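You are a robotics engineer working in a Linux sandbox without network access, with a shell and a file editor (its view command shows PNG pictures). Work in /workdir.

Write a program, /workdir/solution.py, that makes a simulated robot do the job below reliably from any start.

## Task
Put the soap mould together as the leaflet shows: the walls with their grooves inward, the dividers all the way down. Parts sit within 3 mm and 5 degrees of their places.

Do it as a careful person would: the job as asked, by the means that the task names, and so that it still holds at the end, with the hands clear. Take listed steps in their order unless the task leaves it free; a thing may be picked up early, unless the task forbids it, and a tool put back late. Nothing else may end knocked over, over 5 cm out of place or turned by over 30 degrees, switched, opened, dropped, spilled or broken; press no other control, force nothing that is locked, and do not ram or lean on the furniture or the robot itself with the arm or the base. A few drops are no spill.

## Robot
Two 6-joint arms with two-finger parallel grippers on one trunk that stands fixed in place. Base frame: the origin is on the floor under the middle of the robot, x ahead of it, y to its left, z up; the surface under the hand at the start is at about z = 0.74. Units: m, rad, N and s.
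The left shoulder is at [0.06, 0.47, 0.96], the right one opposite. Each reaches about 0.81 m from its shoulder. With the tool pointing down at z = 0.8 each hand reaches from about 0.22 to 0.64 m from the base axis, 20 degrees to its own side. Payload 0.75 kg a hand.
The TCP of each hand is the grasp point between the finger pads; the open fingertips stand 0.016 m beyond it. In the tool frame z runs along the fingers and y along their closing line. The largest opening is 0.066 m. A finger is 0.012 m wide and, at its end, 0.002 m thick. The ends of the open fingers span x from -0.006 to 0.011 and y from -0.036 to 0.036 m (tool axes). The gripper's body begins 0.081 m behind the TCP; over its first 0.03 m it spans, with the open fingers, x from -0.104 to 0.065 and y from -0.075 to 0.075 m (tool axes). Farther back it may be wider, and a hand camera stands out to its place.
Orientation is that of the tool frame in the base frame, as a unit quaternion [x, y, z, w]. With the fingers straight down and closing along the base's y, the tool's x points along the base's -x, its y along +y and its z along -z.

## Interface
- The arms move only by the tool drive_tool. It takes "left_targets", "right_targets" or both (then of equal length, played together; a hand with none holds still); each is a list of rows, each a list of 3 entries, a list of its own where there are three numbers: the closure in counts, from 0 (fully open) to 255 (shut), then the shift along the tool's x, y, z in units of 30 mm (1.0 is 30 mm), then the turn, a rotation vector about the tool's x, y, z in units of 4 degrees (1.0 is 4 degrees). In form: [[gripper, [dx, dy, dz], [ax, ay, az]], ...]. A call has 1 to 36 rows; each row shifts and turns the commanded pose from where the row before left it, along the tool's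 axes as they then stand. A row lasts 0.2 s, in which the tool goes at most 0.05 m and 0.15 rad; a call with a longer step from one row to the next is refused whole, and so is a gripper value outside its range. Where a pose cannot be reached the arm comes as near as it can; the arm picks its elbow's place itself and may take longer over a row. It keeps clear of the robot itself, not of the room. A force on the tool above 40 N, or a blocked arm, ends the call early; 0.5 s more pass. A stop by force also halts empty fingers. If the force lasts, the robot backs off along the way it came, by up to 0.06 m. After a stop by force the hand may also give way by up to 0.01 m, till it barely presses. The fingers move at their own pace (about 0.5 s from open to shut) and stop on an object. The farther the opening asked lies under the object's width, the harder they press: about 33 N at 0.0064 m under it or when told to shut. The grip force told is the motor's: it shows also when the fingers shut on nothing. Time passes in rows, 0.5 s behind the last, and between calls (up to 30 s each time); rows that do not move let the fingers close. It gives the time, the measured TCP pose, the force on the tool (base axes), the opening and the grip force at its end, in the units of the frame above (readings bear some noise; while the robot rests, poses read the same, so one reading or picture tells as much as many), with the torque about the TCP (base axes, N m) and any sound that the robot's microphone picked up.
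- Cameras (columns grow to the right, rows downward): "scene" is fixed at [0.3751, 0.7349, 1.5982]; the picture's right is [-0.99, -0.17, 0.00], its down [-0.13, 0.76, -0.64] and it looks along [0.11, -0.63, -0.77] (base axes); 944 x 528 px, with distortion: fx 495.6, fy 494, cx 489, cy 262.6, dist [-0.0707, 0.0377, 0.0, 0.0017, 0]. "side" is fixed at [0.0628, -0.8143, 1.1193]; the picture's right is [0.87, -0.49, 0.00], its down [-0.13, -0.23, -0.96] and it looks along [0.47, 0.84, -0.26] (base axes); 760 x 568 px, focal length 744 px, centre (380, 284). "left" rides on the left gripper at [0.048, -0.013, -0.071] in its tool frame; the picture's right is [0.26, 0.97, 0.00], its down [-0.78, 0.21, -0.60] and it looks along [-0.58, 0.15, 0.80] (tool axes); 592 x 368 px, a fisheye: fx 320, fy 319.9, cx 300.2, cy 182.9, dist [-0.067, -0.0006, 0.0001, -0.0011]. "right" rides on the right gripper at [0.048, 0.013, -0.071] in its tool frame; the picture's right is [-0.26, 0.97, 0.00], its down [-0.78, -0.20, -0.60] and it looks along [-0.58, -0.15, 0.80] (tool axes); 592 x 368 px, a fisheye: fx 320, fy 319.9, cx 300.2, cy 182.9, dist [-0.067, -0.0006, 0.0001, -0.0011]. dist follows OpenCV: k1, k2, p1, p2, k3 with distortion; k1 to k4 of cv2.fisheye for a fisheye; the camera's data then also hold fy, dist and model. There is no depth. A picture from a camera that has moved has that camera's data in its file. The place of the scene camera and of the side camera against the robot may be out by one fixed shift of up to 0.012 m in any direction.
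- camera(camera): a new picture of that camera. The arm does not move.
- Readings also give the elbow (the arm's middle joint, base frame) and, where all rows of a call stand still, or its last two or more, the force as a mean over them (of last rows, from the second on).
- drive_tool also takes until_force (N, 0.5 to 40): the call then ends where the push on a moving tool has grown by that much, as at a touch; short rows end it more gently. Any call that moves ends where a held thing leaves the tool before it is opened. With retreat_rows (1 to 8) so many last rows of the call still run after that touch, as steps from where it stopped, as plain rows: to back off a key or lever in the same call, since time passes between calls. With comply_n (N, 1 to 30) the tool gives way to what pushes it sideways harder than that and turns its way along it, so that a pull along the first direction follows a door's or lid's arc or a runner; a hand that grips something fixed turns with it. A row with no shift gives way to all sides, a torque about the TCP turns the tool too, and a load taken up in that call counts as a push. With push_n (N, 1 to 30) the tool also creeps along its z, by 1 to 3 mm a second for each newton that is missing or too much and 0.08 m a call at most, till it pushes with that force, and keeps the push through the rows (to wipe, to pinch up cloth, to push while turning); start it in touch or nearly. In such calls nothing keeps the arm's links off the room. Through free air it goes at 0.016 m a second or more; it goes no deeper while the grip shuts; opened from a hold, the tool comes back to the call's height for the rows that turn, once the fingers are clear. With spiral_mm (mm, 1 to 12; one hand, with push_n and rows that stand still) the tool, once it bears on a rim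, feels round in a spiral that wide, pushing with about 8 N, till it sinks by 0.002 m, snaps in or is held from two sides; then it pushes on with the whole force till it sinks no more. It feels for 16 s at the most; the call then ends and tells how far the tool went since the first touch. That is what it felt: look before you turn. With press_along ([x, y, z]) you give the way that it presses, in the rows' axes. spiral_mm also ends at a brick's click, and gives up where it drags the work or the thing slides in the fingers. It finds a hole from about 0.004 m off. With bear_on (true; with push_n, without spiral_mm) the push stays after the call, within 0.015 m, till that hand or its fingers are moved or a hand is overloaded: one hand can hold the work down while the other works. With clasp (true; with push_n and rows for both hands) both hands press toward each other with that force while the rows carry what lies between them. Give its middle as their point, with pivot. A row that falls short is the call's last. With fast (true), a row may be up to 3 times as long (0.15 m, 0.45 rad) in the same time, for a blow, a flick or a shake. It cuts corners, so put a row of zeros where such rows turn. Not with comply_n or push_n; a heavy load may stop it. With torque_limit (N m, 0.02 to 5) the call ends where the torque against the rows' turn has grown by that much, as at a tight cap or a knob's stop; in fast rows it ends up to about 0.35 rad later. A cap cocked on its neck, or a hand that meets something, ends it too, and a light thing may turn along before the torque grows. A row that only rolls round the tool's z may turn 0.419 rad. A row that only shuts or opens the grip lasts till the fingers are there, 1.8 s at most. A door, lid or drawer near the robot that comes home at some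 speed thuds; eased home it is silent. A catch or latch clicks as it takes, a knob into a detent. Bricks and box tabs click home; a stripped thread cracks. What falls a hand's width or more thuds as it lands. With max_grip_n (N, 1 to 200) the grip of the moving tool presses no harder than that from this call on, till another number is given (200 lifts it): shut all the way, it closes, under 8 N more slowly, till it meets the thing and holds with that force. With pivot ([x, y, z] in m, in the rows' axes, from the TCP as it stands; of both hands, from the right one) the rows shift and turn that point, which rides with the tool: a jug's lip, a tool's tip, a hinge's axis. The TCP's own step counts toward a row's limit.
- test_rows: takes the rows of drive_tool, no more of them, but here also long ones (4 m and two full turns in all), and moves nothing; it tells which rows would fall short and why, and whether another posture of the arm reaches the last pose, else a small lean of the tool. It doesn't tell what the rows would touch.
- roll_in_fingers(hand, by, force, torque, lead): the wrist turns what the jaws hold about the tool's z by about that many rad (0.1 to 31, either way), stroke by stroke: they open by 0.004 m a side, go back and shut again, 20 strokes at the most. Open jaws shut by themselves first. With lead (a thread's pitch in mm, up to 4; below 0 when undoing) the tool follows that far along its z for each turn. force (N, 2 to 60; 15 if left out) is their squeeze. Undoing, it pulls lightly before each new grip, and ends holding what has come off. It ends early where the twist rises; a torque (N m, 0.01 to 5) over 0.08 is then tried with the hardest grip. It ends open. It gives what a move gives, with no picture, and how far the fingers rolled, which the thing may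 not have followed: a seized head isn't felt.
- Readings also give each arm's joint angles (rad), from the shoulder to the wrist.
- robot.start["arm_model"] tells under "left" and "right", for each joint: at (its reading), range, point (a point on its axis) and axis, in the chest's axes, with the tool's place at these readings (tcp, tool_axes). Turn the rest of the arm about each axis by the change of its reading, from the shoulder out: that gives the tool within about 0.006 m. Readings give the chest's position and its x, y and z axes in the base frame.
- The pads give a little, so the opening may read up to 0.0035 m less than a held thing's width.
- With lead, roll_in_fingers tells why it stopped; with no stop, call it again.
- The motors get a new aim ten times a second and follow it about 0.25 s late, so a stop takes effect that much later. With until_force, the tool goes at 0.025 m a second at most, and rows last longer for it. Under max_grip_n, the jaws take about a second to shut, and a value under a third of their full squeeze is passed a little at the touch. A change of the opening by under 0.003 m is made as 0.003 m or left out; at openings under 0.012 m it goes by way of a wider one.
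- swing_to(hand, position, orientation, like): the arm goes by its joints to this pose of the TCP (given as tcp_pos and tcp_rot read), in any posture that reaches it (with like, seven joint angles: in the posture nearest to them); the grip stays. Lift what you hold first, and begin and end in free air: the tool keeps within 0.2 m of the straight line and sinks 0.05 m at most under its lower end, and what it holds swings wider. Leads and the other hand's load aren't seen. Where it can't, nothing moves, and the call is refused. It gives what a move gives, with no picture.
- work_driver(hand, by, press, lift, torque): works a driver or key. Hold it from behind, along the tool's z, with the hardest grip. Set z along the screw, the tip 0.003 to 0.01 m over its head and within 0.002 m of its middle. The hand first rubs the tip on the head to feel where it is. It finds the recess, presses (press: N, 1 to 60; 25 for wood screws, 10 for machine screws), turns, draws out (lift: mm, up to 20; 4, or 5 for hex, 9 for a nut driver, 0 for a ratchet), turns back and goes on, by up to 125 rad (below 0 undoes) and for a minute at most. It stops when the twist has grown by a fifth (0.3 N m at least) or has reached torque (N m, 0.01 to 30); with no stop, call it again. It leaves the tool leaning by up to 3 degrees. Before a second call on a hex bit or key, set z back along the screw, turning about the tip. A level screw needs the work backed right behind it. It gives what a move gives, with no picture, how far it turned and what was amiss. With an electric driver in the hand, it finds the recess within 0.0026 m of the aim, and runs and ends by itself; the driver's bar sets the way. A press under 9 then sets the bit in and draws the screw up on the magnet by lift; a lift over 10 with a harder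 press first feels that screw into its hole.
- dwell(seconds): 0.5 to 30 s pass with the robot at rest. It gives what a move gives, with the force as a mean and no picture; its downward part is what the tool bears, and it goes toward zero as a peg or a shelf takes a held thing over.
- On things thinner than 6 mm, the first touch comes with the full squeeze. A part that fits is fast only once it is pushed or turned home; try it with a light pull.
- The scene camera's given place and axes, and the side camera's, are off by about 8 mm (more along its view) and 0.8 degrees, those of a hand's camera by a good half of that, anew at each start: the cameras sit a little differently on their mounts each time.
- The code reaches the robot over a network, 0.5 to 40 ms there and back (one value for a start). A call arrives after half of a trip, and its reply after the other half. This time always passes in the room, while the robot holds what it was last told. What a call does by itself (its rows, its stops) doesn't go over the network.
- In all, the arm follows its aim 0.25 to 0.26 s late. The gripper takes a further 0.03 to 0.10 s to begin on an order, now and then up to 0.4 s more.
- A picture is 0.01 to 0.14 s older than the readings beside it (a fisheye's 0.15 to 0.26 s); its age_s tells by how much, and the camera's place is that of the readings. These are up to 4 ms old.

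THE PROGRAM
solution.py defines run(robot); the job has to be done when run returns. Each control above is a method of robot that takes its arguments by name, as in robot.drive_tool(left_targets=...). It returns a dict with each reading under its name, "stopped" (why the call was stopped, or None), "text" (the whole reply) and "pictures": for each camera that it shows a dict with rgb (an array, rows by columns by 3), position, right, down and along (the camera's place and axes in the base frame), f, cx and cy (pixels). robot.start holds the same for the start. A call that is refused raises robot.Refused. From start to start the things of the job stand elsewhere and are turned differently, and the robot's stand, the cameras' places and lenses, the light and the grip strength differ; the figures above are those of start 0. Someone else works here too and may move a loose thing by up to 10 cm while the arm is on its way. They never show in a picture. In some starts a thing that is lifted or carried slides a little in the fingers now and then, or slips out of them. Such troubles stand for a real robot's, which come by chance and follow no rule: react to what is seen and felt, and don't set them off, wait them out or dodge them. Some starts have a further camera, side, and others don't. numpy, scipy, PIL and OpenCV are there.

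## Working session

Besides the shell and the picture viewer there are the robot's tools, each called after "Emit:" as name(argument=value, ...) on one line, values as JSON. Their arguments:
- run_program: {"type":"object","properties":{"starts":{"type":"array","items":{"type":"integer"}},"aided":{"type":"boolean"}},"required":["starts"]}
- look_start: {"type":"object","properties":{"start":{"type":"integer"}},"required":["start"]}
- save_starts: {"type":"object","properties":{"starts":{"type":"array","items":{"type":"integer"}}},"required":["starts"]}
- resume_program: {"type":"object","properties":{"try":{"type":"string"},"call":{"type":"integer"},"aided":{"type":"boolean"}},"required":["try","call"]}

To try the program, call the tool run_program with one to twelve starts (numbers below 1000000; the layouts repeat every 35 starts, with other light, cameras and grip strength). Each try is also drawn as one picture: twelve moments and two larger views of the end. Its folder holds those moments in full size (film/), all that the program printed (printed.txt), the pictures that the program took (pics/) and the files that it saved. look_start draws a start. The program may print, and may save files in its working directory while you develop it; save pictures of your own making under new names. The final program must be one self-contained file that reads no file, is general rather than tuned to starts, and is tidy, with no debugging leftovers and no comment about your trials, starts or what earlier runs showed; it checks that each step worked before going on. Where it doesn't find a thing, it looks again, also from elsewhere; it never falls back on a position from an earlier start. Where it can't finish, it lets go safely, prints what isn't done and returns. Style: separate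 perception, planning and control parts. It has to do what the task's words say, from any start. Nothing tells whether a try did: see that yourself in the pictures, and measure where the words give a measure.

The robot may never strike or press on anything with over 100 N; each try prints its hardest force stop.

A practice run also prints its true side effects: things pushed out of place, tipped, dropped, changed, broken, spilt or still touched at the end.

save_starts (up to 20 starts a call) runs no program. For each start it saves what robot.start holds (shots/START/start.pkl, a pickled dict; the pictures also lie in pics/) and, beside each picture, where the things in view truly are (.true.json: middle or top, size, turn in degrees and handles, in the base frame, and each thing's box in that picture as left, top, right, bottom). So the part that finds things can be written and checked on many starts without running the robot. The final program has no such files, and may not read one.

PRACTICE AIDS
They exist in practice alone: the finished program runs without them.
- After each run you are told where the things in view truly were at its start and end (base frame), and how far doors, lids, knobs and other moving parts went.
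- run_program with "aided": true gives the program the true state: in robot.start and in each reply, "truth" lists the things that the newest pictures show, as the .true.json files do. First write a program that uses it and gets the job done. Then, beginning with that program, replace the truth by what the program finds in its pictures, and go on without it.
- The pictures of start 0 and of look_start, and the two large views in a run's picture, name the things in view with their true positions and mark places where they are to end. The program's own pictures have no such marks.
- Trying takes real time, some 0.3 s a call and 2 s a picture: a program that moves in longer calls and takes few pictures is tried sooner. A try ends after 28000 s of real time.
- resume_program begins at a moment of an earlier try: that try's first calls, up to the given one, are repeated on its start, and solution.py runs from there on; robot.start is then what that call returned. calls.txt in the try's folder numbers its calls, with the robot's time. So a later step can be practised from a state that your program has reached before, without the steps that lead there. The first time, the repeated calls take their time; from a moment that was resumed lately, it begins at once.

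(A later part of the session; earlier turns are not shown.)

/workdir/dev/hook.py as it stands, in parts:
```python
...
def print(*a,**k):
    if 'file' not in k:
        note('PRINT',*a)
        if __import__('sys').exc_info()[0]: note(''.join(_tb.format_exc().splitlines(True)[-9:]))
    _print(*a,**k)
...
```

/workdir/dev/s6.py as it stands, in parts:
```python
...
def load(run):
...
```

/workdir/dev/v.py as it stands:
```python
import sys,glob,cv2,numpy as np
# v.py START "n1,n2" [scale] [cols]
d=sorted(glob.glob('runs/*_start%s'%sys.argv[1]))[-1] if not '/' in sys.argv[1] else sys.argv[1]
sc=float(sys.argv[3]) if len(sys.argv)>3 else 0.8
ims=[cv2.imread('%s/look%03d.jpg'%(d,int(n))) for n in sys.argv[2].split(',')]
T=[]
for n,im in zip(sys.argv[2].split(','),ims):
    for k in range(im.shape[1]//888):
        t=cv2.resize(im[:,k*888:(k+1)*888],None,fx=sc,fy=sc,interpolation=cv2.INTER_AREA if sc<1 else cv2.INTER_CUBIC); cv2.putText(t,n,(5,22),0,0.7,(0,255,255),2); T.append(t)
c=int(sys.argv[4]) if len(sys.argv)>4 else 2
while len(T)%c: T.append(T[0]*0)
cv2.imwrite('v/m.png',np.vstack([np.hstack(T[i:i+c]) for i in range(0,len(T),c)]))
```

```bash
cd /workdir; python3 -c "
import pickle
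L=pickle.load(open('runs/016_start5/log.pkl','rb'))
for i in (305,309):
    print(i,L[i][0],[k for k in L[i][2] if 'left' not in k and 'right' not in k])
    for t in L[i][2]['truth']: print(t)
"; python3 dev/v.py 5 "305,309,321" 0.8 2
```

```text
305 camera ['stopped', 'text', 'taken', 'truth', 'pictures']
{'name': 'soap mould base', 'centre': [0.354, 0.035, 0.765], 'size': [0.31, 0.216, 0.05], 'yaw': 178.0, 'tilt': 0, 'foot_top_z': [0.74, 0.79]}
{'name': 'long side wall', 'centre': [0.35, -0.052, 0.812], 'size': [0.292, 0.022, 0.045], 'yaw': 178.0, 'tilt': 1, 'foot_top_z': [0.789, 0.835]}
{'name': 'short end wall', 'centre': [0.501, 0.34, 0.762], 'size': [0.165, 0.015, 0.045], 'yaw': -99.0, 'tilt': 0, 'foot_top_z': [0.74, 0.785]}
{'name': 'long side wall', 'centre': [0.357, 0.124, 0.79], 'size': [0.292, 0.022, 0.045], 'yaw': -2.0, 'tilt': 0, 'foot_top_z': [0.768, 0.813]}
{'name': 'short end wall', 'centre': [0.576, 0.366, 0.762], 'size': [0.165, 0.015, 0.045], 'yaw': -77.0, 'tilt': 0, 'foot_top_z': [0.74, 0.785]}
{'name': 'long divider', 'centre': [0.59, -0.399, 0.768], 'size': [0.244, 0.004, 0.045], 'yaw': -15.0, 'tilt': 0, 'foot_top_z': [0.746, 0.791]}
{'name': 'short divider', 'centre': [0.578, -0.443, 0.777], 'size': [0.165, 0.004, 0.062], 'yaw': -15.0, 'tilt': 0, 'foot_top_z': [0.746, 0.808]}
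{'name': 'short divider', 'centre': [0.566, -0.488, 0.777], 'size': [0.165, 0.004, 0.062], 'yaw': -15.0, 'tilt': 0, 'foot_top_z': [0.746, 0.808]}
{'name': 'short divider', 'centre': [0.554, -0.532, 0.777], 'size': [0.165, 0.004, 0.062], 'yaw': -15.0, 'tilt': 0, 'foot_top_z': [0.746, 0.808]}
{'name': 'divider rack', 'centre': [0.572, -0.465, 0.754], 'size': [0.174, 0.104, 0.028], 'yaw': -105.0, 'tilt': 0, 'foot_top_z': [0.74, 0.768]}
{'name': 'leaflet', 'centre': [0.86, -0.087, 0.873], 'size': [0.42, 0.193, 0.265], 'yaw': -98.0, 'tilt': 0, 'foot_top_z': [0.74, 1.005]}
309 camera ['stopped', 'text', 'taken', 'truth', 'pictures']
{'name': 'soap mould base', 'centre': [0.354, 0.035, 0.765], 'size': [0.31, 0.216, 0.05], 'yaw': 178.0, 'tilt': 0, 'foot_top_z': [0.74, 0.79]}
{'name': 'long side wall', 'centre': [0.352, -0.052, 0.808], 'size': [0.292, 0.022, 0.045], 'yaw': 177.0, 'tilt': 3, 'foot_top_z': [0.778, 0.838]}
{'name': 'short end wall', 'centre': [0.501, 0.34, 0.762], 'size': [0.165, 0.015, 0.045], 'yaw': -99.0, 'tilt': 0, 'foot_top_z': [0.74, 0.785]}
{'name': 'long side wall', 'centre': [0.357, 0.124, 0.79], 'size': [0.292, 0.022, 0.045], 'yaw': -2.0, 'tilt': 0, 'foot_top_z': [0.768, 0.813]}
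{'name': 'short end wall', 'centre': [0.576, 0.366, 0.762], 'size': [0.165, 0.015, 0.045], 'yaw': -77.0, 'tilt': 0, 'foot_top_z': [0.74, 0.785]}
{'name': 'long divider', 'centre': [0.59, -0.399, 0.768], 'size': [0.244, 0.004, 0.045], 'yaw': -15.0, 'tilt': 0, 'foot_top_z': [0.746, 0.791]}
{'name': 'short divider', 'centre': [0.578, -0.443, 0.777], 'size': [0.165, 0.004, 0.062], 'yaw': -15.0, 'tilt': 0, 'foot_top_z': [0.746, 0.808]}
{'name': 'short divider', 'centre': [0.566, -0.488, 0.777], 'size': [0.165, 0.004, 0.062], 'yaw': -15.0, 'tilt': 0, 'foot_top_z': [0.746, 0.808]}
{'name': 'short divider', 'centre': [0.554, -0.532, 0.777], 'size': [0.165, 0.004, 0.062], 'yaw': -15.0, 'tilt': 0, 'foot_top_z': [0.746, 0.808]}
{'name': 'divider rack', 'centre': [0.572, -0.465, 0.754], 'size': [0.174, 0.104, 0.028], 'yaw': -105.0, 'tilt': 0, 'foot_top_z': [0.74, 0.768]}
{'name': 'leaflet', 'centre': [0.86, -0.087, 0.873], 'size': [0.42, 0.193, 0.265], 'yaw': -98.0, 'tilt': 0, 'foot_top_z': [0.74, 1.005]}
```

View /workdir/v/m.png

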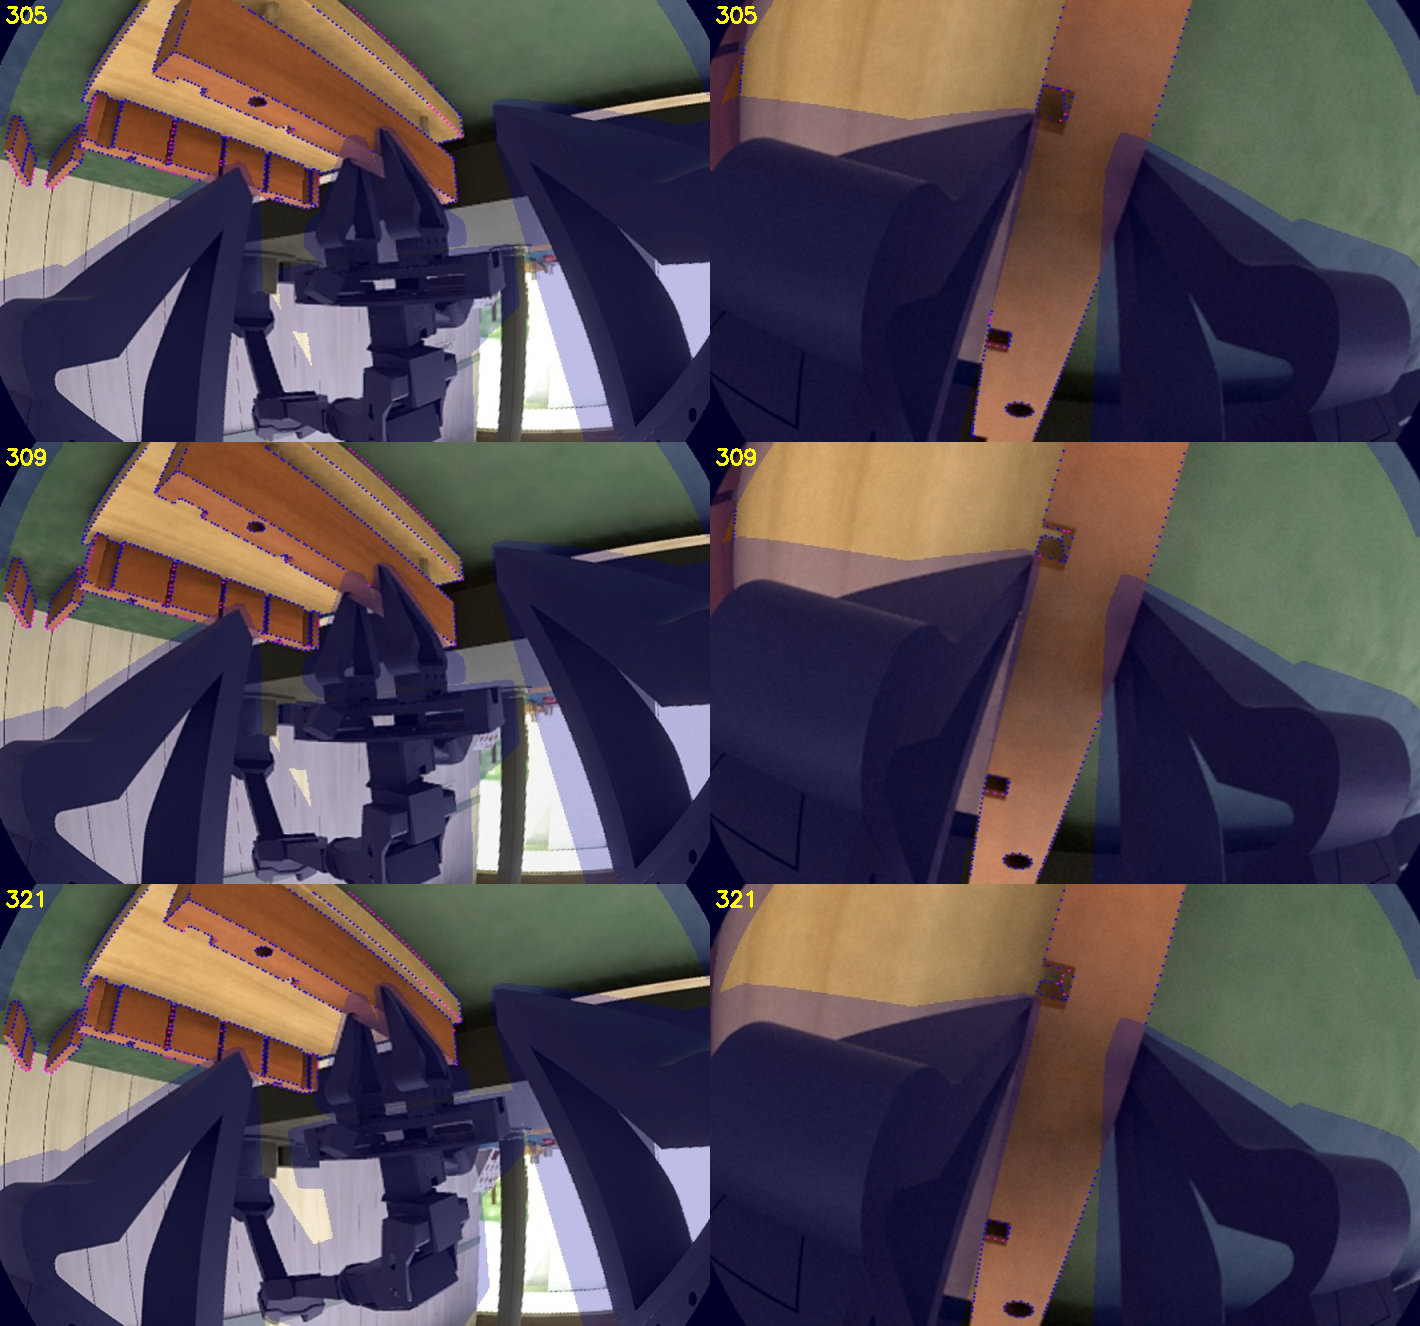

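```bash
cd /workdir; cat > dev/tr.py <<'E'
# tr.py RUN from to : truth of held part vs base at each Insertion look
import pickle,sys,re,numpy as np
d='runs/'+sys.argv[1]; a,b=int(sys.argv[2]),int(sys.argv[3])
L=pickle.load(open(d+'/log.pkl','rb'))
for l in open(d+'/notes.txt'):
    m=re.match(r'\[(\d+)\] +(.*)',l)
    if not m or not a<=int(m[1])<=b: continue
    n=int(m[1])
    if m[2].startswith('miss'):
        T=L[n][2]['truth']+L[n-1][2].get('truth',[])
        base=[t for t in T if 'base' in t['name']][0]
        p=[np.array(L[n-2][2][h+'_tcp_pos']) for h in('left','right')]; w=[L[n-2][2][h+'_width'] for h in('left','right')]
        p=p[int(np.argmin(w))]
        t=min([t for t in T if 'wall' in t['name'] or 'divider' in t['name']],key=lambda t:np.linalg.norm(t['centre']-p))
        print(n,m[2].split('grip')[0],'| T',np.round((np.array(t['centre'])-base['centre'])[:2]*1000),t['yaw'],t['tilt'],'foot %.0f'%(t['foot_top_z'][0]*1000-767.7),'base',base['centre'][:2],base['yaw'])
    elif re.match('WIG|DRAW|TAKE|PLAC',m[2]): print(n,m[2])
E
python3 dev/tr.py 016_start5 250 392
```

```text
258 miss x-2.7 y0.7,1.0 z21.5,25.4 roll1.0  | T [ 0. 89.] -2.0 1 foot 43 base [0.354, 0.035] 178.0
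263 miss x0.7 y0.9,-0.8 z4.2,5.7 roll-0.6  | T [ 5. 88.] -2.0 1 foot 26 base [0.354, 0.035] 178.0
267 miss x0.4 y0.7,0.7 z-8.0,-7.3 roll-0.6  | T [ 4. 89.] -2.0 1 foot 14 base [0.354, 0.035] 178.0
271 miss x-0.5 y2.1,1.1 z-22.1,-21.0 roll0.3  | T [ 3. 89.] -2.0 0 foot 0 base [0.354, 0.035] 178.0
278 PLACED [[-0.5, 1.2, 0.6], [-0.5, 0.4, 0.3]]
278 TAKE left side wall 0 c2.8 off13 tilt-10 lean0
295 miss x-3.1 y-12.3,6.6 z11.6,12.4 roll-1.5  | T [ -1. -85.] -179.0 2 foot 31 base [0.354, 0.035] 178.0
300 miss x-1.3 y-3.0,0.9 z2.6,0.2 roll0.4  | T [ -3. -87.] 178.0 1 foot 20 base [0.354, 0.035] 178.0
305 miss x-0.6 y-1.0,-0.8 z0.3,2.1 roll0.2  | T [ -4. -87.] 178.0 1 foot 21 base [0.354, 0.035] 178.0
309 miss x-0.6 y0.3,-1.3 z-11.4,4.3 roll1.1  | T [ -2. -87.] 177.0 3 foot 10 base [0.354, 0.035] 178.0
309 WIGGLE
313 miss x-0.9 y-0.6,2.1 z-13.6,-11.2 roll0.4  | T [ -4. -89.] 178.0 1 foot 7 base [0.354, 0.036] 178.0
317 miss x-1.0 y0.7,1.7 z-20.9,-19.8 roll0.6  | T [ -5. -89.] 177.0 0 foot 0 base [0.354, 0.036] 178.0
317 WIGGLE
321 miss x-1.2 y0.6,2.7 z-20.8,-19.7 roll0.4  | T [ -5. -89.] 178.0 1 foot 0 base [0.354, 0.036] 178.0
321 DRAW OUT
325 miss x-1.0 y-0.6,2.0 z-10.2,-1.3 roll-0.7  | T [ -5. -89.] 177.0 2 foot 11 base [0.352, 0.039] 177.0
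329 miss x-7.2 y-0.4,5.9 z0.2,13.7 roll0.2  | T [ -1. -90.] 176.0 3 foot 19 base [0.347, 0.041] 175.0
334 miss x0.4 y-2.8,0.3 z6.5,3.1 roll-0.7  | T [-10. -85.] 176.0 2 foot 21 base [0.347, 0.041] 175.0
339 miss x0.6 y-0.0,1.5 z4.3,5.3 roll-0.0  | T [-10. -87.] 175.0 1 foot 23 base [0.347, 0.041] 175.0
343 miss x-0.5 y-0.3,-1.1 z5.3,3.2 roll-0.1  | T [ -9. -86.] 175.0 1 foot 21 base [0.347, 0.041] 175.0
347 miss x-1.0 y1.4,-0.6 z-10.2,6.2 roll0.7  | T [ -7. -87.] 175.0 3 foot 9 base [0.347, 0.041] 175.0
347 WIGGLE
351 miss x-1.8 y3.0,-0.3 z-17.8,7.4 roll0.8  | T [ -6. -87.] 175.0 5 foot 1 base [0.347, 0.041] 175.0
351 DRAW OUT
355 miss x-1.7 y3.6,-2.6 z-15.9,10.4 roll-0.5  | T [ -7. -86.] 173.0 5 foot 5 base [0.344, 0.045] 174.0
359 miss x0.2 y6.8,2.1 z-14.3,12.2 roll-1.2  | T [ -7. -86.] 173.0 6 foot 7 base [0.344, 0.045] 174.0
364 miss x-9.9 y-16.3,3.5 z-6.9,14.8 roll-1.1  | T [  1. -79.] 177.0 5 foot 11 base [0.338, 0.049] 173.0
369 miss x-0.5 y-5.0,2.2 z5.9,2.1 roll-0.6  | T [-11. -84.] 174.0 1 foot 21 base [0.338, 0.049] 173.0
374 miss x-1.3 y-2.2,-0.3 z7.0,1.4 roll0.5  | T [-11. -84.] 173.0 1 foot 21 base [0.338, 0.049] 173.0
379 miss x0.7 y1.0,-0.8 z6.1,1.6 roll-0.1  | T [-13. -86.] 172.0 1 foot 21 base [0.338, 0.049] 173.0
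383 miss x-0.7 y2.0,-0.7 z-11.1,5.2 roll0.6  | T [-10. -86.] 172.0 3 foot 8 base [0.338, 0.049] 173.0
383 WIGGLE
387 miss x-0.5 y2.1,-1.3 z-18.7,6.4 roll0.5  | T [ -9. -87.] 172.0 5 foot 1 base [0.338, 0.049] 173.0
387 DRAW OUT
391 miss x-0.4 y-0.1,-11.1 z-21.3,6.0 roll-1.2  | T [ -9. -85.] 170.0 6 foot 3 base [0.335, 0.053] 172.0
```

```bash
cd /workdir; python3 dev/tr.py 016_start4 80 290; python3 dev/tr.py 016_start6 90 235
```

```text
80 TAKE left side wall 1 c1.5 off-13 tilt-0 lean0
96 miss x0.1 y1.7,-0.4 z23.1,25.6 roll0.8  | T [ 0. 88.] -1.0 1 foot 44 base [0.36, 0.035] 180.0
101 miss x-0.4 y0.3,-0.6 z5.2,6.3 roll-0.1  | T [ 0. 88.] 0.0 0 foot 27 base [0.36, 0.035] 180.0
105 miss x-0.4 y1.6,0.4 z-9.2,-8.5 roll0.1  | T [ 1. 89.] 0.0 0 foot 12 base [0.36, 0.035] 180.0
109 miss x-0.0 y1.4,-0.3 z-21.6,-20.4 roll0.4  | T [ 1. 89.] 0.0 0 foot 0 base [0.36, 0.035] 180.0
109 WIGGLE
113 miss x0.6 y0.6,-0.5 z-21.4,-20.6 roll-0.1  | T [ 2. 88.] 0.0 0 foot 0 base [0.36, 0.035] 180.0
113 DRAW OUT
117 miss x-0.2 y2.6,0.9 z11.1,0.9 roll-0.2  | T [ 0. 90.] 0.0 2 foot 22 base [0.36, 0.036] 180.0
121 miss x-0.0 y0.5,-0.2 z4.8,5.0 roll-0.1  | T [-1. 88.] 0.0 0 foot 26 base [0.36, 0.036] 180.0
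125 miss x-0.0 y1.0,0.6 z-7.6,-8.1 roll-0.4  | T [-1. 89.] 0.0 0 foot 13 base [0.36, 0.036] 180.0
129 miss x-0.0 y1.7,-1.1 z-21.8,-20.2 roll0.3  | T [ 0. 88.] 0.0 0 foot 0 base [0.36, 0.036] 180.0
129 WIGGLE
133 miss x0.1 y0.8,-0.3 z-21.2,-20.5 roll0.1  | T [ 0. 88.] 0.0 0 foot 0 base [0.36, 0.036] 180.0
133 DRAW OUT
137 miss x-1.8 y2.1,2.8 z7.8,5.8 roll0.3  | T [-2. 90.] 0.0 0 foot 27 base [0.359, 0.036] 180.0
142 miss x-1.0 y-0.9,2.1 z11.0,10.5 roll0.0  | T [ 0. 88.] 1.0 0 foot 32 base [0.359, 0.036] 180.0
146 miss x-0.5 y0.3,1.2 z4.6,5.8 roll0.1  | T [ 0. 88.] 0.0 0 foot 26 base [0.359, 0.036] 180.0
150 miss x-0.4 y1.4,1.3 z-9.0,-9.1 roll0.1  | T [ 0. 89.] 0.0 0 foot 12 base [0.359, 0.036] 180.0
154 miss x0.4 y0.8,0.5 z-22.1,-20.0 roll0.3  | T [ 1. 88.] 0.0 0 foot 0 base [0.359, 0.036] 180.0
154 WIGGLE
158 miss x0.6 y0.3,-0.5 z-21.5,-20.2 roll-0.4  | T [ 1. 88.] 0.0 0 foot 0 base [0.359, 0.036] 180.0
158 DRAW OUT
162 miss x-0.7 y2.6,1.6 z13.8,-3.5 roll-0.4  | T [ 0. 90.] 0.0 4 foot 18 base [0.358, 0.037] -179.0
166 miss x0.8 y0.1,0.8 z4.8,5.6 roll-0.4  | T [ 0. 88.] 1.0 1 foot 26 base [0.358, 0.037] -179.0
170 miss x0.7 y0.5,0.6 z-3.4,-1.4 roll-0.1  | T [ 0. 88.] 1.0 0 foot 19 base [0.358, 0.037] -179.0
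170 WIGGLE
174 miss x0.1 y-0.0,1.5 z-6.2,-6.3 roll0.0  | T [-1. 89.] 1.0 0 foot 15 base [0.358, 0.037] -179.0
178 miss x0.6 y0.4,-0.5 z-21.9,-19.8 roll-0.0  | T [-1. 88.] 1.0 0 foot 0 base [0.358, 0.037] -179.0
178 WIGGLE
182 miss x0.7 y0.4,-0.6 z-21.7,-20.1 roll-0.4  | T [-1. 88.] 1.0 0 foot 0 base [0.358, 0.037] -179.0
182 DRAW OUT
186 miss x-1.0 y4.0,1.1 z15.7,-3.5 roll-0.6  | T [-2. 91.] 1.0 4 foot 18 base [0.356, 0.038] -179.0
191 miss x0.4 y1.6,-0.9 z18.6,0.1 roll-1.3  | T [-1. 89.] 1.0 4 foot 22 base [0.356, 0.038] -179.0
195 miss x-0.1 y0.1,0.3 z3.7,3.9 roll0.3  | T [-3. 88.] 1.0 1 foot 25 base [0.356, 0.038] -179.0
199 miss x0.3 y0.4,0.7 z-2.1,-12.4 roll-0.1  | T [-2. 89.] 2.0 2 foot 9 base [0.356, 0.038] -179.0
199 WIGGLE
203 miss x0.1 y0.0,0.4 z-11.5,-10.1 roll-0.5  | T [-2. 89.] 2.0 0 foot 11 base [0.356, 0.038] -178.0
207 miss x0.4 y0.5,0.4 z-21.9,-21.1 roll0.4  | T [-2. 89.] 2.0 0 foot 0 base [0.356, 0.038] -178.0
214 PLACED [[-0.1, 0.0, 0.0], [-0.1, 0.7, 0.3]]
214 TAKE left side wall 0 c3.2 off13 tilt-10 lean0
232 miss x-3.3 y-2.3,-4.5 z28.0,17.2 roll0.7  | T [  4. -84.] -179.0 2 foot 38 base [0.356, 0.038] -178.0
237 miss x-1.1 y0.5,0.3 z6.3,6.7 roll0.1  | T [  3. -88.] -179.0 1 foot 27 base [0.356, 0.038] -178.0
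241 miss x-0.2 y-1.6,0.6 z4.9,5.0 roll-0.1  | T [  2. -87.] -178.0 1 foot 25 base [0.356, 0.038] -178.0
246 miss x-1.4 y0.2,0.2 z5.2,4.3 roll-0.0  | T [  3. -88.] -179.0 1 foot 25 base [0.356, 0.038] -178.0
250 miss x-0.3 y0.1,-0.6 z4.2,4.4 roll-0.2  | T [  2. -87.] -179.0 2 foot 25 base [0.356, 0.038] -178.0
254 miss x-0.4 y-0.3,2.0 z-8.2,-5.3 roll0.1  | T [  2. -88.] -178.0 1 foot 13 base [0.356, 0.038] -178.0
258 miss x-0.4 y-1.4,2.1 z-21.6,-20.6 roll0.3  | T [  2. -88.] -178.0 1 foot 0 base [0.356, 0.038] -178.0
258 WIGGLE
262 miss x-0.4 y-0.3,2.0 z-21.4,-20.7 roll0.2  | T [  2. -89.] -179.0 1 foot 0 base [0.356, 0.038] -178.0
262 DRAW OUT
266 miss x-0.7 y1.7,2.2 z14.5,14.1 roll0.5  | T [  2. -89.] -179.0 1 foot 35 base [0.355, 0.039] -179.0
270 miss x0.1 y-0.6,-0.3 z5.1,4.3 roll0.2  | T [  1. -87.] -179.0 1 foot 25 base [0.355, 0.039] -179.0
274 miss x-0.4 y0.0,2.0 z-6.1,-2.6 roll0.2  | T [  2. -89.] -179.0 1 foot 15 base [0.355, 0.039] -179.0
274 WIGGLE
278 miss x-0.4 y-0.7,2.0 z-9.2,-12.0 roll0.6  | T [  1. -88.] -179.0 1 foot 9 base [0.355, 0.039] -179.0
282 miss x-1.4 y0.1,2.9 z-21.0,-21.1 roll0.5  | T [  2. -89.] -179.0 1 foot 0 base [0.355, 0.039] -179.0
289 PLACED [[-0.5, 0.5, 0.5], [-0.5, 1.1, 1.0]]
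289 TAKE left end wall 2 c1.3 off11 tilt-0 lean0
90 PLACED [[0.3, 0.3, 0.4], [0.3, 0.3, 0.4]]
90 TAKE left side wall 0 c3.7 off13 tilt-10 lean0
110 miss x-2.6 y-2.4,-1.0 z26.5,20.4 roll0.2  | T [  0. -86.] 180.0 1 foot 42 base [0.352, 0.03] 180.0
115 miss x-1.1 y-1.0,-0.2 z6.3,5.0 roll0.2  | T [ -1. -87.] 179.0 0 foot 26 base [0.352, 0.03] 180.0
119 miss x-0.2 y-0.6,0.8 z5.0,3.9 roll-0.2  | T [ -2. -88.] 179.0 1 foot 25 base [0.352, 0.03] 180.0
123 miss x-0.7 y-0.9,1.7 z-5.7,-6.5 roll0.6  | T [ -1. -88.] 180.0 0 foot 15 base [0.352, 0.03] 180.0
127 miss x-0.3 y0.0,2.1 z-20.4,-21.6 roll1.0  | T [ -2. -88.] 180.0 0 foot 0 base [0.352, 0.03] 180.0
127 WIGGLE
131 miss x-1.1 y1.1,1.9 z-20.5,-21.5 roll0.5  | T [ -1. -89.] 179.0 0 foot 0 base [0.352, 0.03] 180.0
131 DRAW OUT
135 miss x-1.5 y-1.2,1.2 z6.0,5.8 roll0.2  | T [  0. -88.] 180.0 0 foot 27 base [0.351, 0.031] 179.0
139 miss x-0.6 y-0.7,-0.5 z4.0,4.4 roll-0.1  | T [ -1. -87.] 179.0 0 foot 24 base [0.351, 0.031] 179.0
143 miss x-0.9 y-0.2,2.0 z-6.0,-3.1 roll0.9  | T [  0. -89.] 179.0 1 foot 15 base [0.351, 0.031] 179.0
143 WIGGLE
147 miss x-0.2 y0.1,2.2 z-15.7,-15.9 roll0.5  | T [ -1. -89.] 179.0 1 foot 5 base [0.351, 0.031] 179.0
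151 miss x-0.3 y0.7,2.0 z-20.1,-20.0 roll0.4  | T [ -1. -89.] 179.0 1 foot 0 base [0.351, 0.031] 179.0
151 WIGGLE
155 miss x-1.5 y0.3,2.1 z-20.8,-21.3 roll0.3  | T [  0. -90.] 179.0 1 foot 0 base [0.351, 0.031] 179.0
155 DRAW OUT
159 miss x-0.7 y1.1,1.6 z1.8,7.6 roll-0.6  | T [ -1. -89.] 179.0 2 foot 22 base [0.351, 0.032] 179.0
163 miss x-1.3 y2.1,1.3 z4.0,10.1 roll-0.3  | T [ -1. -90.] 179.0 2 foot 25 base [0.351, 0.032] 179.0
168 miss x0.7 y0.6,-0.3 z5.3,6.3 roll0.1  | T [ -3. -88.] 179.0 1 foot 26 base [0.351, 0.032] 179.0
172 miss x-0.3 y1.0,0.9 z-7.5,-7.1 roll0.4  | T [ -2. -89.] 179.0 1 foot 13 base [0.351, 0.032] 179.0
176 miss x-0.6 y0.9,0.7 z-20.1,-20.9 roll0.2  | T [ -2. -89.] 179.0 1 foot 0 base [0.351, 0.032] 179.0
176 WIGGLE
180 miss x-1.5 y0.7,1.5 z-20.2,-20.7 roll-0.1  | T [ -2. -89.] 179.0 1 foot 0 base [0.351, 0.032] 179.0
180 DRAW OUT
184 miss x-1.6 y-0.0,1.2 z-1.5,9.3 roll-0.2  | T [ -1. -88.] 179.0 2 foot 20 base [0.35, 0.033] 179.0
189 miss x0.5 y0.4,0.2 z7.2,7.4 roll0.4  | T [ -3. -88.] 178.0 0 foot 29 base [0.35, 0.033] 179.0
193 miss x-0.2 y0.7,0.7 z-6.6,-7.1 roll0.6  | T [ -3. -88.] 179.0 0 foot 14 base [0.35, 0.033] 179.0
197 miss x-0.6 y1.0,0.8 z-20.3,-20.9 roll0.3  | T [ -3. -88.] 179.0 1 foot 0 base [0.35, 0.033] 179.0
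197 WIGGLE
201 miss x-1.2 y0.6,1.1 z-21.0,-20.7 roll-0.3  | T [ -2. -89.] 179.0 1 foot 0 base [0.35, 0.033] 179.0
201 DRAW OUT
205 miss x-1.4 y0.4,0.9 z3.7,13.7 roll-1.0  | T [ -1. -89.] 178.0 2 foot 25 base [0.349, 0.034] 178.0
210 miss x-2.4 y1.7,2.2 z8.4,17.8 roll-0.6  | T [  0. -89.] 178.0 2 foot 30 base [0.349, 0.034] 178.0
215 miss x-0.4 y-1.9,-0.3 z3.1,3.0 roll-0.1  | T [ -2. -86.] 179.0 0 foot 24 base [0.349, 0.034] 178.0
220 miss x0.9 y-0.1,-0.0 z5.0,5.9 roll-0.1  | T [ -3. -87.] 178.0 0 foot 26 base [0.349, 0.034] 178.0
224 miss x0.2 y0.5,1.1 z-7.1,-5.8 roll-0.1  | T [ -3. -88.] 178.0 0 foot 14 base [0.349, 0.034] 178.0
228 miss x-0.2 y0.9,1.2 z-21.3,-21.0 roll0.0  | T [ -3. -88.] 178.0 0 foot 0 base [0.349, 0.034] 178.0
235 PLACED [[-0.2, 0.5, 0.1], [-0.2, 0.8, 0.5]]
235 TAKE left end wall 2 c1.3 off11 tilt-0 lean0
```

```bash
cd /workdir; grep -v '^  *File\|^    [a-z~]' runs/016_start1/notes.txt | cut -c1-200 | head -40; sed -n 48,60p runs/016_start1/calls.txt | cut -c1-150; python3 -c "
import pickle
L=pickle.load(open('runs/016_start1/log.pkl','rb'))
for i in range(54,59):
    o=L[i][2]; print(i,L[i][0],len(L[i][1].get('left_targets',[])),o.get('time_s'),o.get('left_tcp_pos'),o.get('left_tcp_rot'),o.get('left_width'),o.get('left_wrist_force'),o['stopped'])
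print(L[57][2]['text'][:1500])
"
```

```text
[0] LOOK ROUND
[27] TAKE left side wall ASIDE [0.38 0.32] c2.9 off-13 tilt5 lean0
[31]   look side  153/189 corr l[ 0.4 -0.5  0.3]
[34]       reach l [[0.4,-2.2,1.3],[-0.5,0.4,-0.3]]
[36]   look side  133/193 corr l[ 0.2 -0.2  0.5]
[37]   closed in [-1.33 -0.04  1.04]
[39]   taken w21.4 grip [ 1.23 -0.    1.15]
[47]   look side  256/263 corr l[-0.8 -0.  -0.6]
[47] TAKE left side wall ASIDE [0.31 0.32] c4.2 off13 tilt-15 lean0
[50]   look side  272/321 corr l[ 0.9 -1.1  0.9]
[52]       reach l [[0.9,-0.8,1.3]]
[54]   look side  178/219 corr l[ 0.3 -1.   1.3]
[55]   closed in [-0.04  0.57 -0.26]
[57] STOPPED stopped in row 8 (left hand): the held thing left the tool; the commanded pose is now the measured one
[57] PRINT Setback: a move was stopped: stopped in row 8 (left hand): the held thing left the tool; the commanded pose is now the measured one
[57]   File "solution.py", line 1883, in straight
<run_path>.Trouble: a move was stopped: stopped in row 8 (left hand): the held thing left the tool; the commanded pose is now the measured one

[62] LOOK ROUND
[62] PRINT Setback: the left hand finds no way back
[62]     ~~~~~~~~~~~~~~~~~~~~~^^
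<run_path>.Trouble: the left hand finds no way back

[64] LOOK ROUND
[64] PRINT Setback: the left hand finds no way back
[64]     ~~~~~~~~~~~~~~~~~~~~~^^
<run_path>.Trouble: the left hand finds no way back

[66] LOOK ROUND
[66] PRINT Setback: the left hand finds no way back
[66]     ~~~~~~~~~~~~~~~~~~~~~^^
<run_path>.Trouble: the left hand finds no way back

[66] real 100 s, cpu 16 s
48 98.9 s drive_tool
49 100.0 s dwell
50 100.1 s camera
51 101.7 s drive_tool
52 104.8 s drive_tool
53 105.9 s dwell
54 105.9 s camera
55 108.0 s drive_tool
56 109.5 s drive_tool
57 112.1 s drive_tool
58 113.6 s drive_tool
59 115.1 s drive_tool
60 116.9 s drive_tool
54 camera 0 None None None None None None
55 drive_tool 7 108.0 [0.5133, 0.0617, 0.7772] [0.986, 0.083, 0.143, -0.027] 0.0381 [0.5, 0.4, 2.9] None
56 drive_tool 4 109.5 [0.513, 0.0624, 0.7751] [0.986, 0.082, 0.142, -0.03] 0.0214 [-0.8, 0.8, 7.3] None
57 drive_tool 10 112.1 [0.5121, 0.0639, 0.8408] [0.987, 0.083, 0.136, -0.033] 0.0 [-8.9, 9.9, -0.9] stopped in row 8 (left hand): the held thing left the tool; the commanded pose is now the measured one
58 drive_tool 5 113.6 [0.5115, 0.0652, 0.8354] [0.987, 0.082, 0.137, -0.035] 0.0 [10.5, -11.6, -1.2] None
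time_s: 112.1
left_tcp_pos: [0.5121, 0.0639, 0.8408]
left_tcp_rot: [0.987, 0.083, 0.136, -0.033]
left_wrist_force: [-8.9, 9.9, -0.9]
left_moment: [-0.12, -0.14, -0.03]
left_width: 0.0
left_grip_force: 25.9
left_joint angles: [0.815, 1.002, 0.0, 0.7, -0.264, 1.328, -2.11]
left_elbow: [0.255, 0.2629, 1.072]
right_tcp_pos: [0.2984, -0.4012, 1.0189]
right_tcp_rot: [-0.259, 0.966, 0.003, 0.017]
right_wrist_force: [0.9, 0.4, 0.1]
right_moment: [0.01, -0.03, -0.01]
right_width: 0.066
right_grip_force: 0.1
right_joint angles: [0.278, -0.379, 0.0, 2.091, 0.005, 1.395, -0.248]
right_elbow: [0.0062, -0.485, 1.261]
left joints allow a turn about the tool's z of: [0.873, -5.061]
chest position: [0.0, -0.0003, 0.96]
chest axes: [[1.0, 0.0, 0.0], [0.0, 1.0, 0.0], [0.0, 0.0, 1.0]]
stopped in row 8 (left hand): the held thing left the tool; the commanded pose is now the measured one
```

View /workdir/runs/016_start1/film.png

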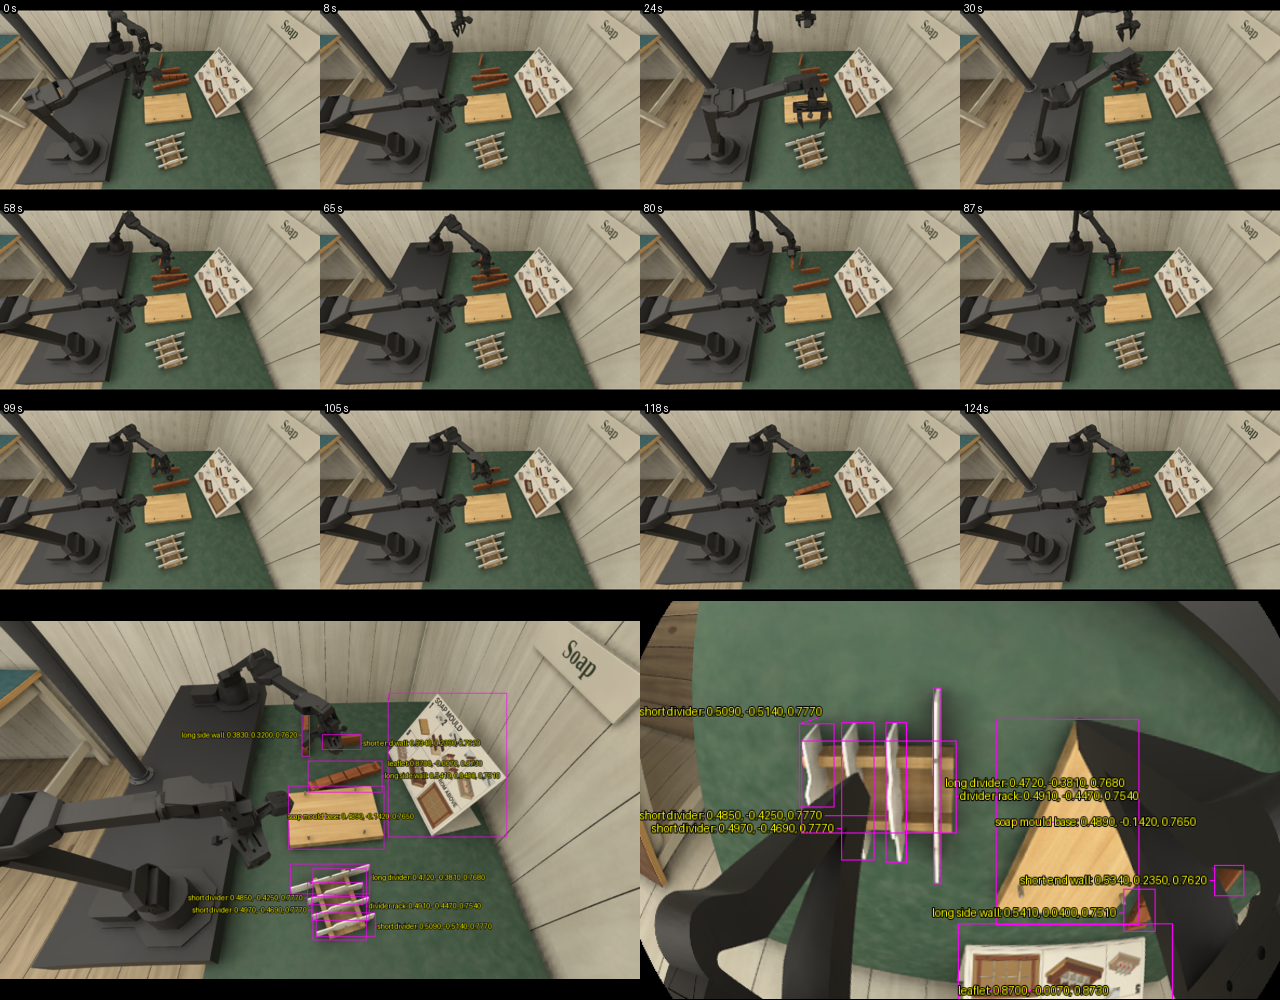

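```bash
cd /workdir; grep -E 'SLIDE|slid|STOPPED' runs/016_start*/notes.txt | cut -c10-150; python3 -c "
import pickle,numpy as np
from scipy.spatial.transform import Rotation as R
np.set_printoptions(precision=1,suppress=True,linewidth=200)
L=pickle.load(open('runs/016_start5/log.pkl','rb'))
for rng in (range(66,72),range(121,126),range(176,182),range(230,238)):
  for i in rng:
    o=L[i][2]
    if 'left_tcp_pos' not in o: continue
    s='%d %s %d t%.1f'%(i,L[i][0][:5],len(L[i][1].get('left_targets',[])),o['time_s'])
    for h in('left','right'):
        M=R.from_quat(o[h+'_tcp_rot']).as_matrix()
        s+=' | %s w%.1f F%s'%(np.array(o[h+'_tcp_pos'])*1000,o[h+'_width']*1000,np.array(o[h+'_wrist_force'])@M)
    print(s)
  print()
"
```

```text
start1/notes.txt:[57] STOPPED stopped in row 8 (left hand): the held thing left the tool; the commanded pose is now the measured one
start2/notes.txt:[27] SLIDE [ 0.55 -0.06] 172 -> [0.35 0.04] 180
start2/notes.txt:[54]   slid, off by [ 1.86 -0.01] -0.2
start3/notes.txt:[27] SLIDE [ 0.51 -0.  ] 23 -> [0.35 0.04] 0
start3/notes.txt:[55]   slid, off by [3.06 0.15] 0.3
start4/notes.txt:[49] SLIDE [ 0.51 -0.09] 163 -> [0.35 0.03] 180
start4/notes.txt:[80]   slid, off by [1.99 0.09] -0.5
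start5/notes.txt:[49] SLIDE [ 0.58 -0.13] 99 -> [ 0.42 -0.01] 158
start5/notes.txt:[71] STOPPED stopped in row 4 (left hand): the held thing left the tool; the commanded pose is now the measured one
start5/notes.txt:[71]   File "solution.py", line 2068, in slide_base
start5/notes.txt:[106] SLIDE [ 0.55 -0.11] 104 -> [0.35 0.04] 180
start5/notes.txt:[125] STOPPED stopped in row 5 (left hand): the held thing left the tool; the commanded pose is now the measured one
start5/notes.txt:[125]   File "solution.py", line 2068, in slide_base
start5/notes.txt:[160] SLIDE [ 0.51 -0.08] 111 -> [0.35 0.04] 180
start5/notes.txt:[181] STOPPED stopped in row 6 (right hand): the held thing left the tool; the commanded pose is now the measured one
start5/notes.txt:[181]   File "solution.py", line 2068, in slide_base
start5/notes.txt:[216] SLIDE [ 0.41 -0.  ] 146 -> [0.35 0.04] 180
start5/notes.txt:[242]   slid, off by [ 0.25 -1.24] -1.7
start6/notes.txt:[27] SLIDE [ 0.48 -0.03] 166 -> [0.35 0.03] 180
start6/notes.txt:[53]   slid, off by [0.82 0.67] -0.2
66 dwell 0 t144.3 | [477.1 -57.4 791. ] w28.3 F[-9.5 -1.2 -5.6] | [ 506.  -243.6  788.2] w28.0 F[-0.7  0.2 -1.7]
69 drive 4 t146.2 | [472.9 -61.  790.7] w7.7 F[-0.7 -3.5 -7.6] | [ 505.7 -243.1  788. ] w7.7 F[-0.1 -0.5 -3.6]
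70 drive 9 t148.5 | [434.7 -49.6 790.7] w7.7 F[-14.2   0.1  11. ] | [ 491.1 -232.8  787.8] w7.7 F[-1.6  1.4  4.1]
71 drive 8 t150.3 | [388.4 -51.1 785.3] w0.0 F[ 4.8  2.9 -2.6] | [ 482.3 -224.6  787.5] w7.7 F[-1.5  1.2 -1.6]

123 drive 4 t236.5 | [436.9 -43.7 794.3] w7.7 F[-0.9 -0.9 -5.6] | [ 482.6 -227.2  789. ] w7.7 F[-2.   2.8 -4.1]
124 drive 9 t238.8 | [409.4 -30.9 791.9] w7.7 F[-10.8  16.    9.4] | [ 471.  -214.8  785. ] w7.7 F[  4.8 -12.2  -6.5]
125 drive 9 t240.6 | [348.6 -34.  785.2] w0.0 F[ 2.6 -0.4 -1.4] | [ 462.2 -203.2  784. ] w7.7 F[-2.8  4.4 -2.8]

177 drive 4 t325.2 | [395.1 -30.  797.5] w7.7 F[ 0.5 -4.3 -6.5] | [ 460.8 -203.9  790.2] w7.7 F[ 0.7  0.7 -3.9]
178 drive 9 t327.5 | [370.3 -24.  793.1] w7.7 F[-3.1 13.8  6.5] | [ 453.2 -194.4  786.5] w7.7 F[  6.2 -12.4  -4.2]
179 drive 9 t329.9 | [324.8 -19.8 792.2] w8.0 F[-2.6 12.9  5.8] | [ 447.4 -169.5  784. ] w8.0 F[  8.4 -19.3  -7.6]
180 drive 8 t332.0 | [295.5 -25.4 792.1] w8.0 F[-0.3 10.4  8. ] | [ 453.7 -143.8  784.2] w8.0 F[  6.3 -18.1  -1.6]
181 drive 8 t333.8 | [275.3 -28.7 790.9] w7.7 F[-2.5 -3.  -6. ] | [440.  -94.2 783.3] w0.0 F[-10.7   7.5  -2.8]

232 drive 4 t415.6 | [381.9 114.7 792.8] w7.7 F[ 2.2 -3.6 -1.9] | [ 436.1 -137.6  789.4] w7.7 F[ 0.6 -0.8 -2.3]
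233 drive 7 t417.6 | [342.6 123.1 789.6] w7.7 F[-7.1 12.   8.5] | [ 438.3 -118.2  783.5] w7.7 F[ 4.5 -8.6 -0.7]
234 drive 7 t419.5 | [301.6 126.8 789.2] w7.7 F[-8.1  9.2  7.1] | [443.6 -92.8 783.5] w7.7 F[  8.8 -14.2  -3.4]
235 drive 7 t421.4 | [263.9 128.2 788.5] w7.7 F[-8.3  5.7  9.4] | [448.  -60.9 783.5] w7.7 F[  9.5 -13.9  -1.4]
236 drive 5 t422.9 | [263.4 128.  788.4] w7.7 F[ 0.8 -0.5  0. ] | [447.8 -60.8 783.4] w7.7 F[ 2.7 -3.3 -0.1]
237 drive 4 t424.4 | [263.6 128.1 788.4] w27.6 F[-0.8 -0.2  0.2] | [448.3 -62.7 783.8] w27.6 F[ 1.  -3.1 -1.5]
```

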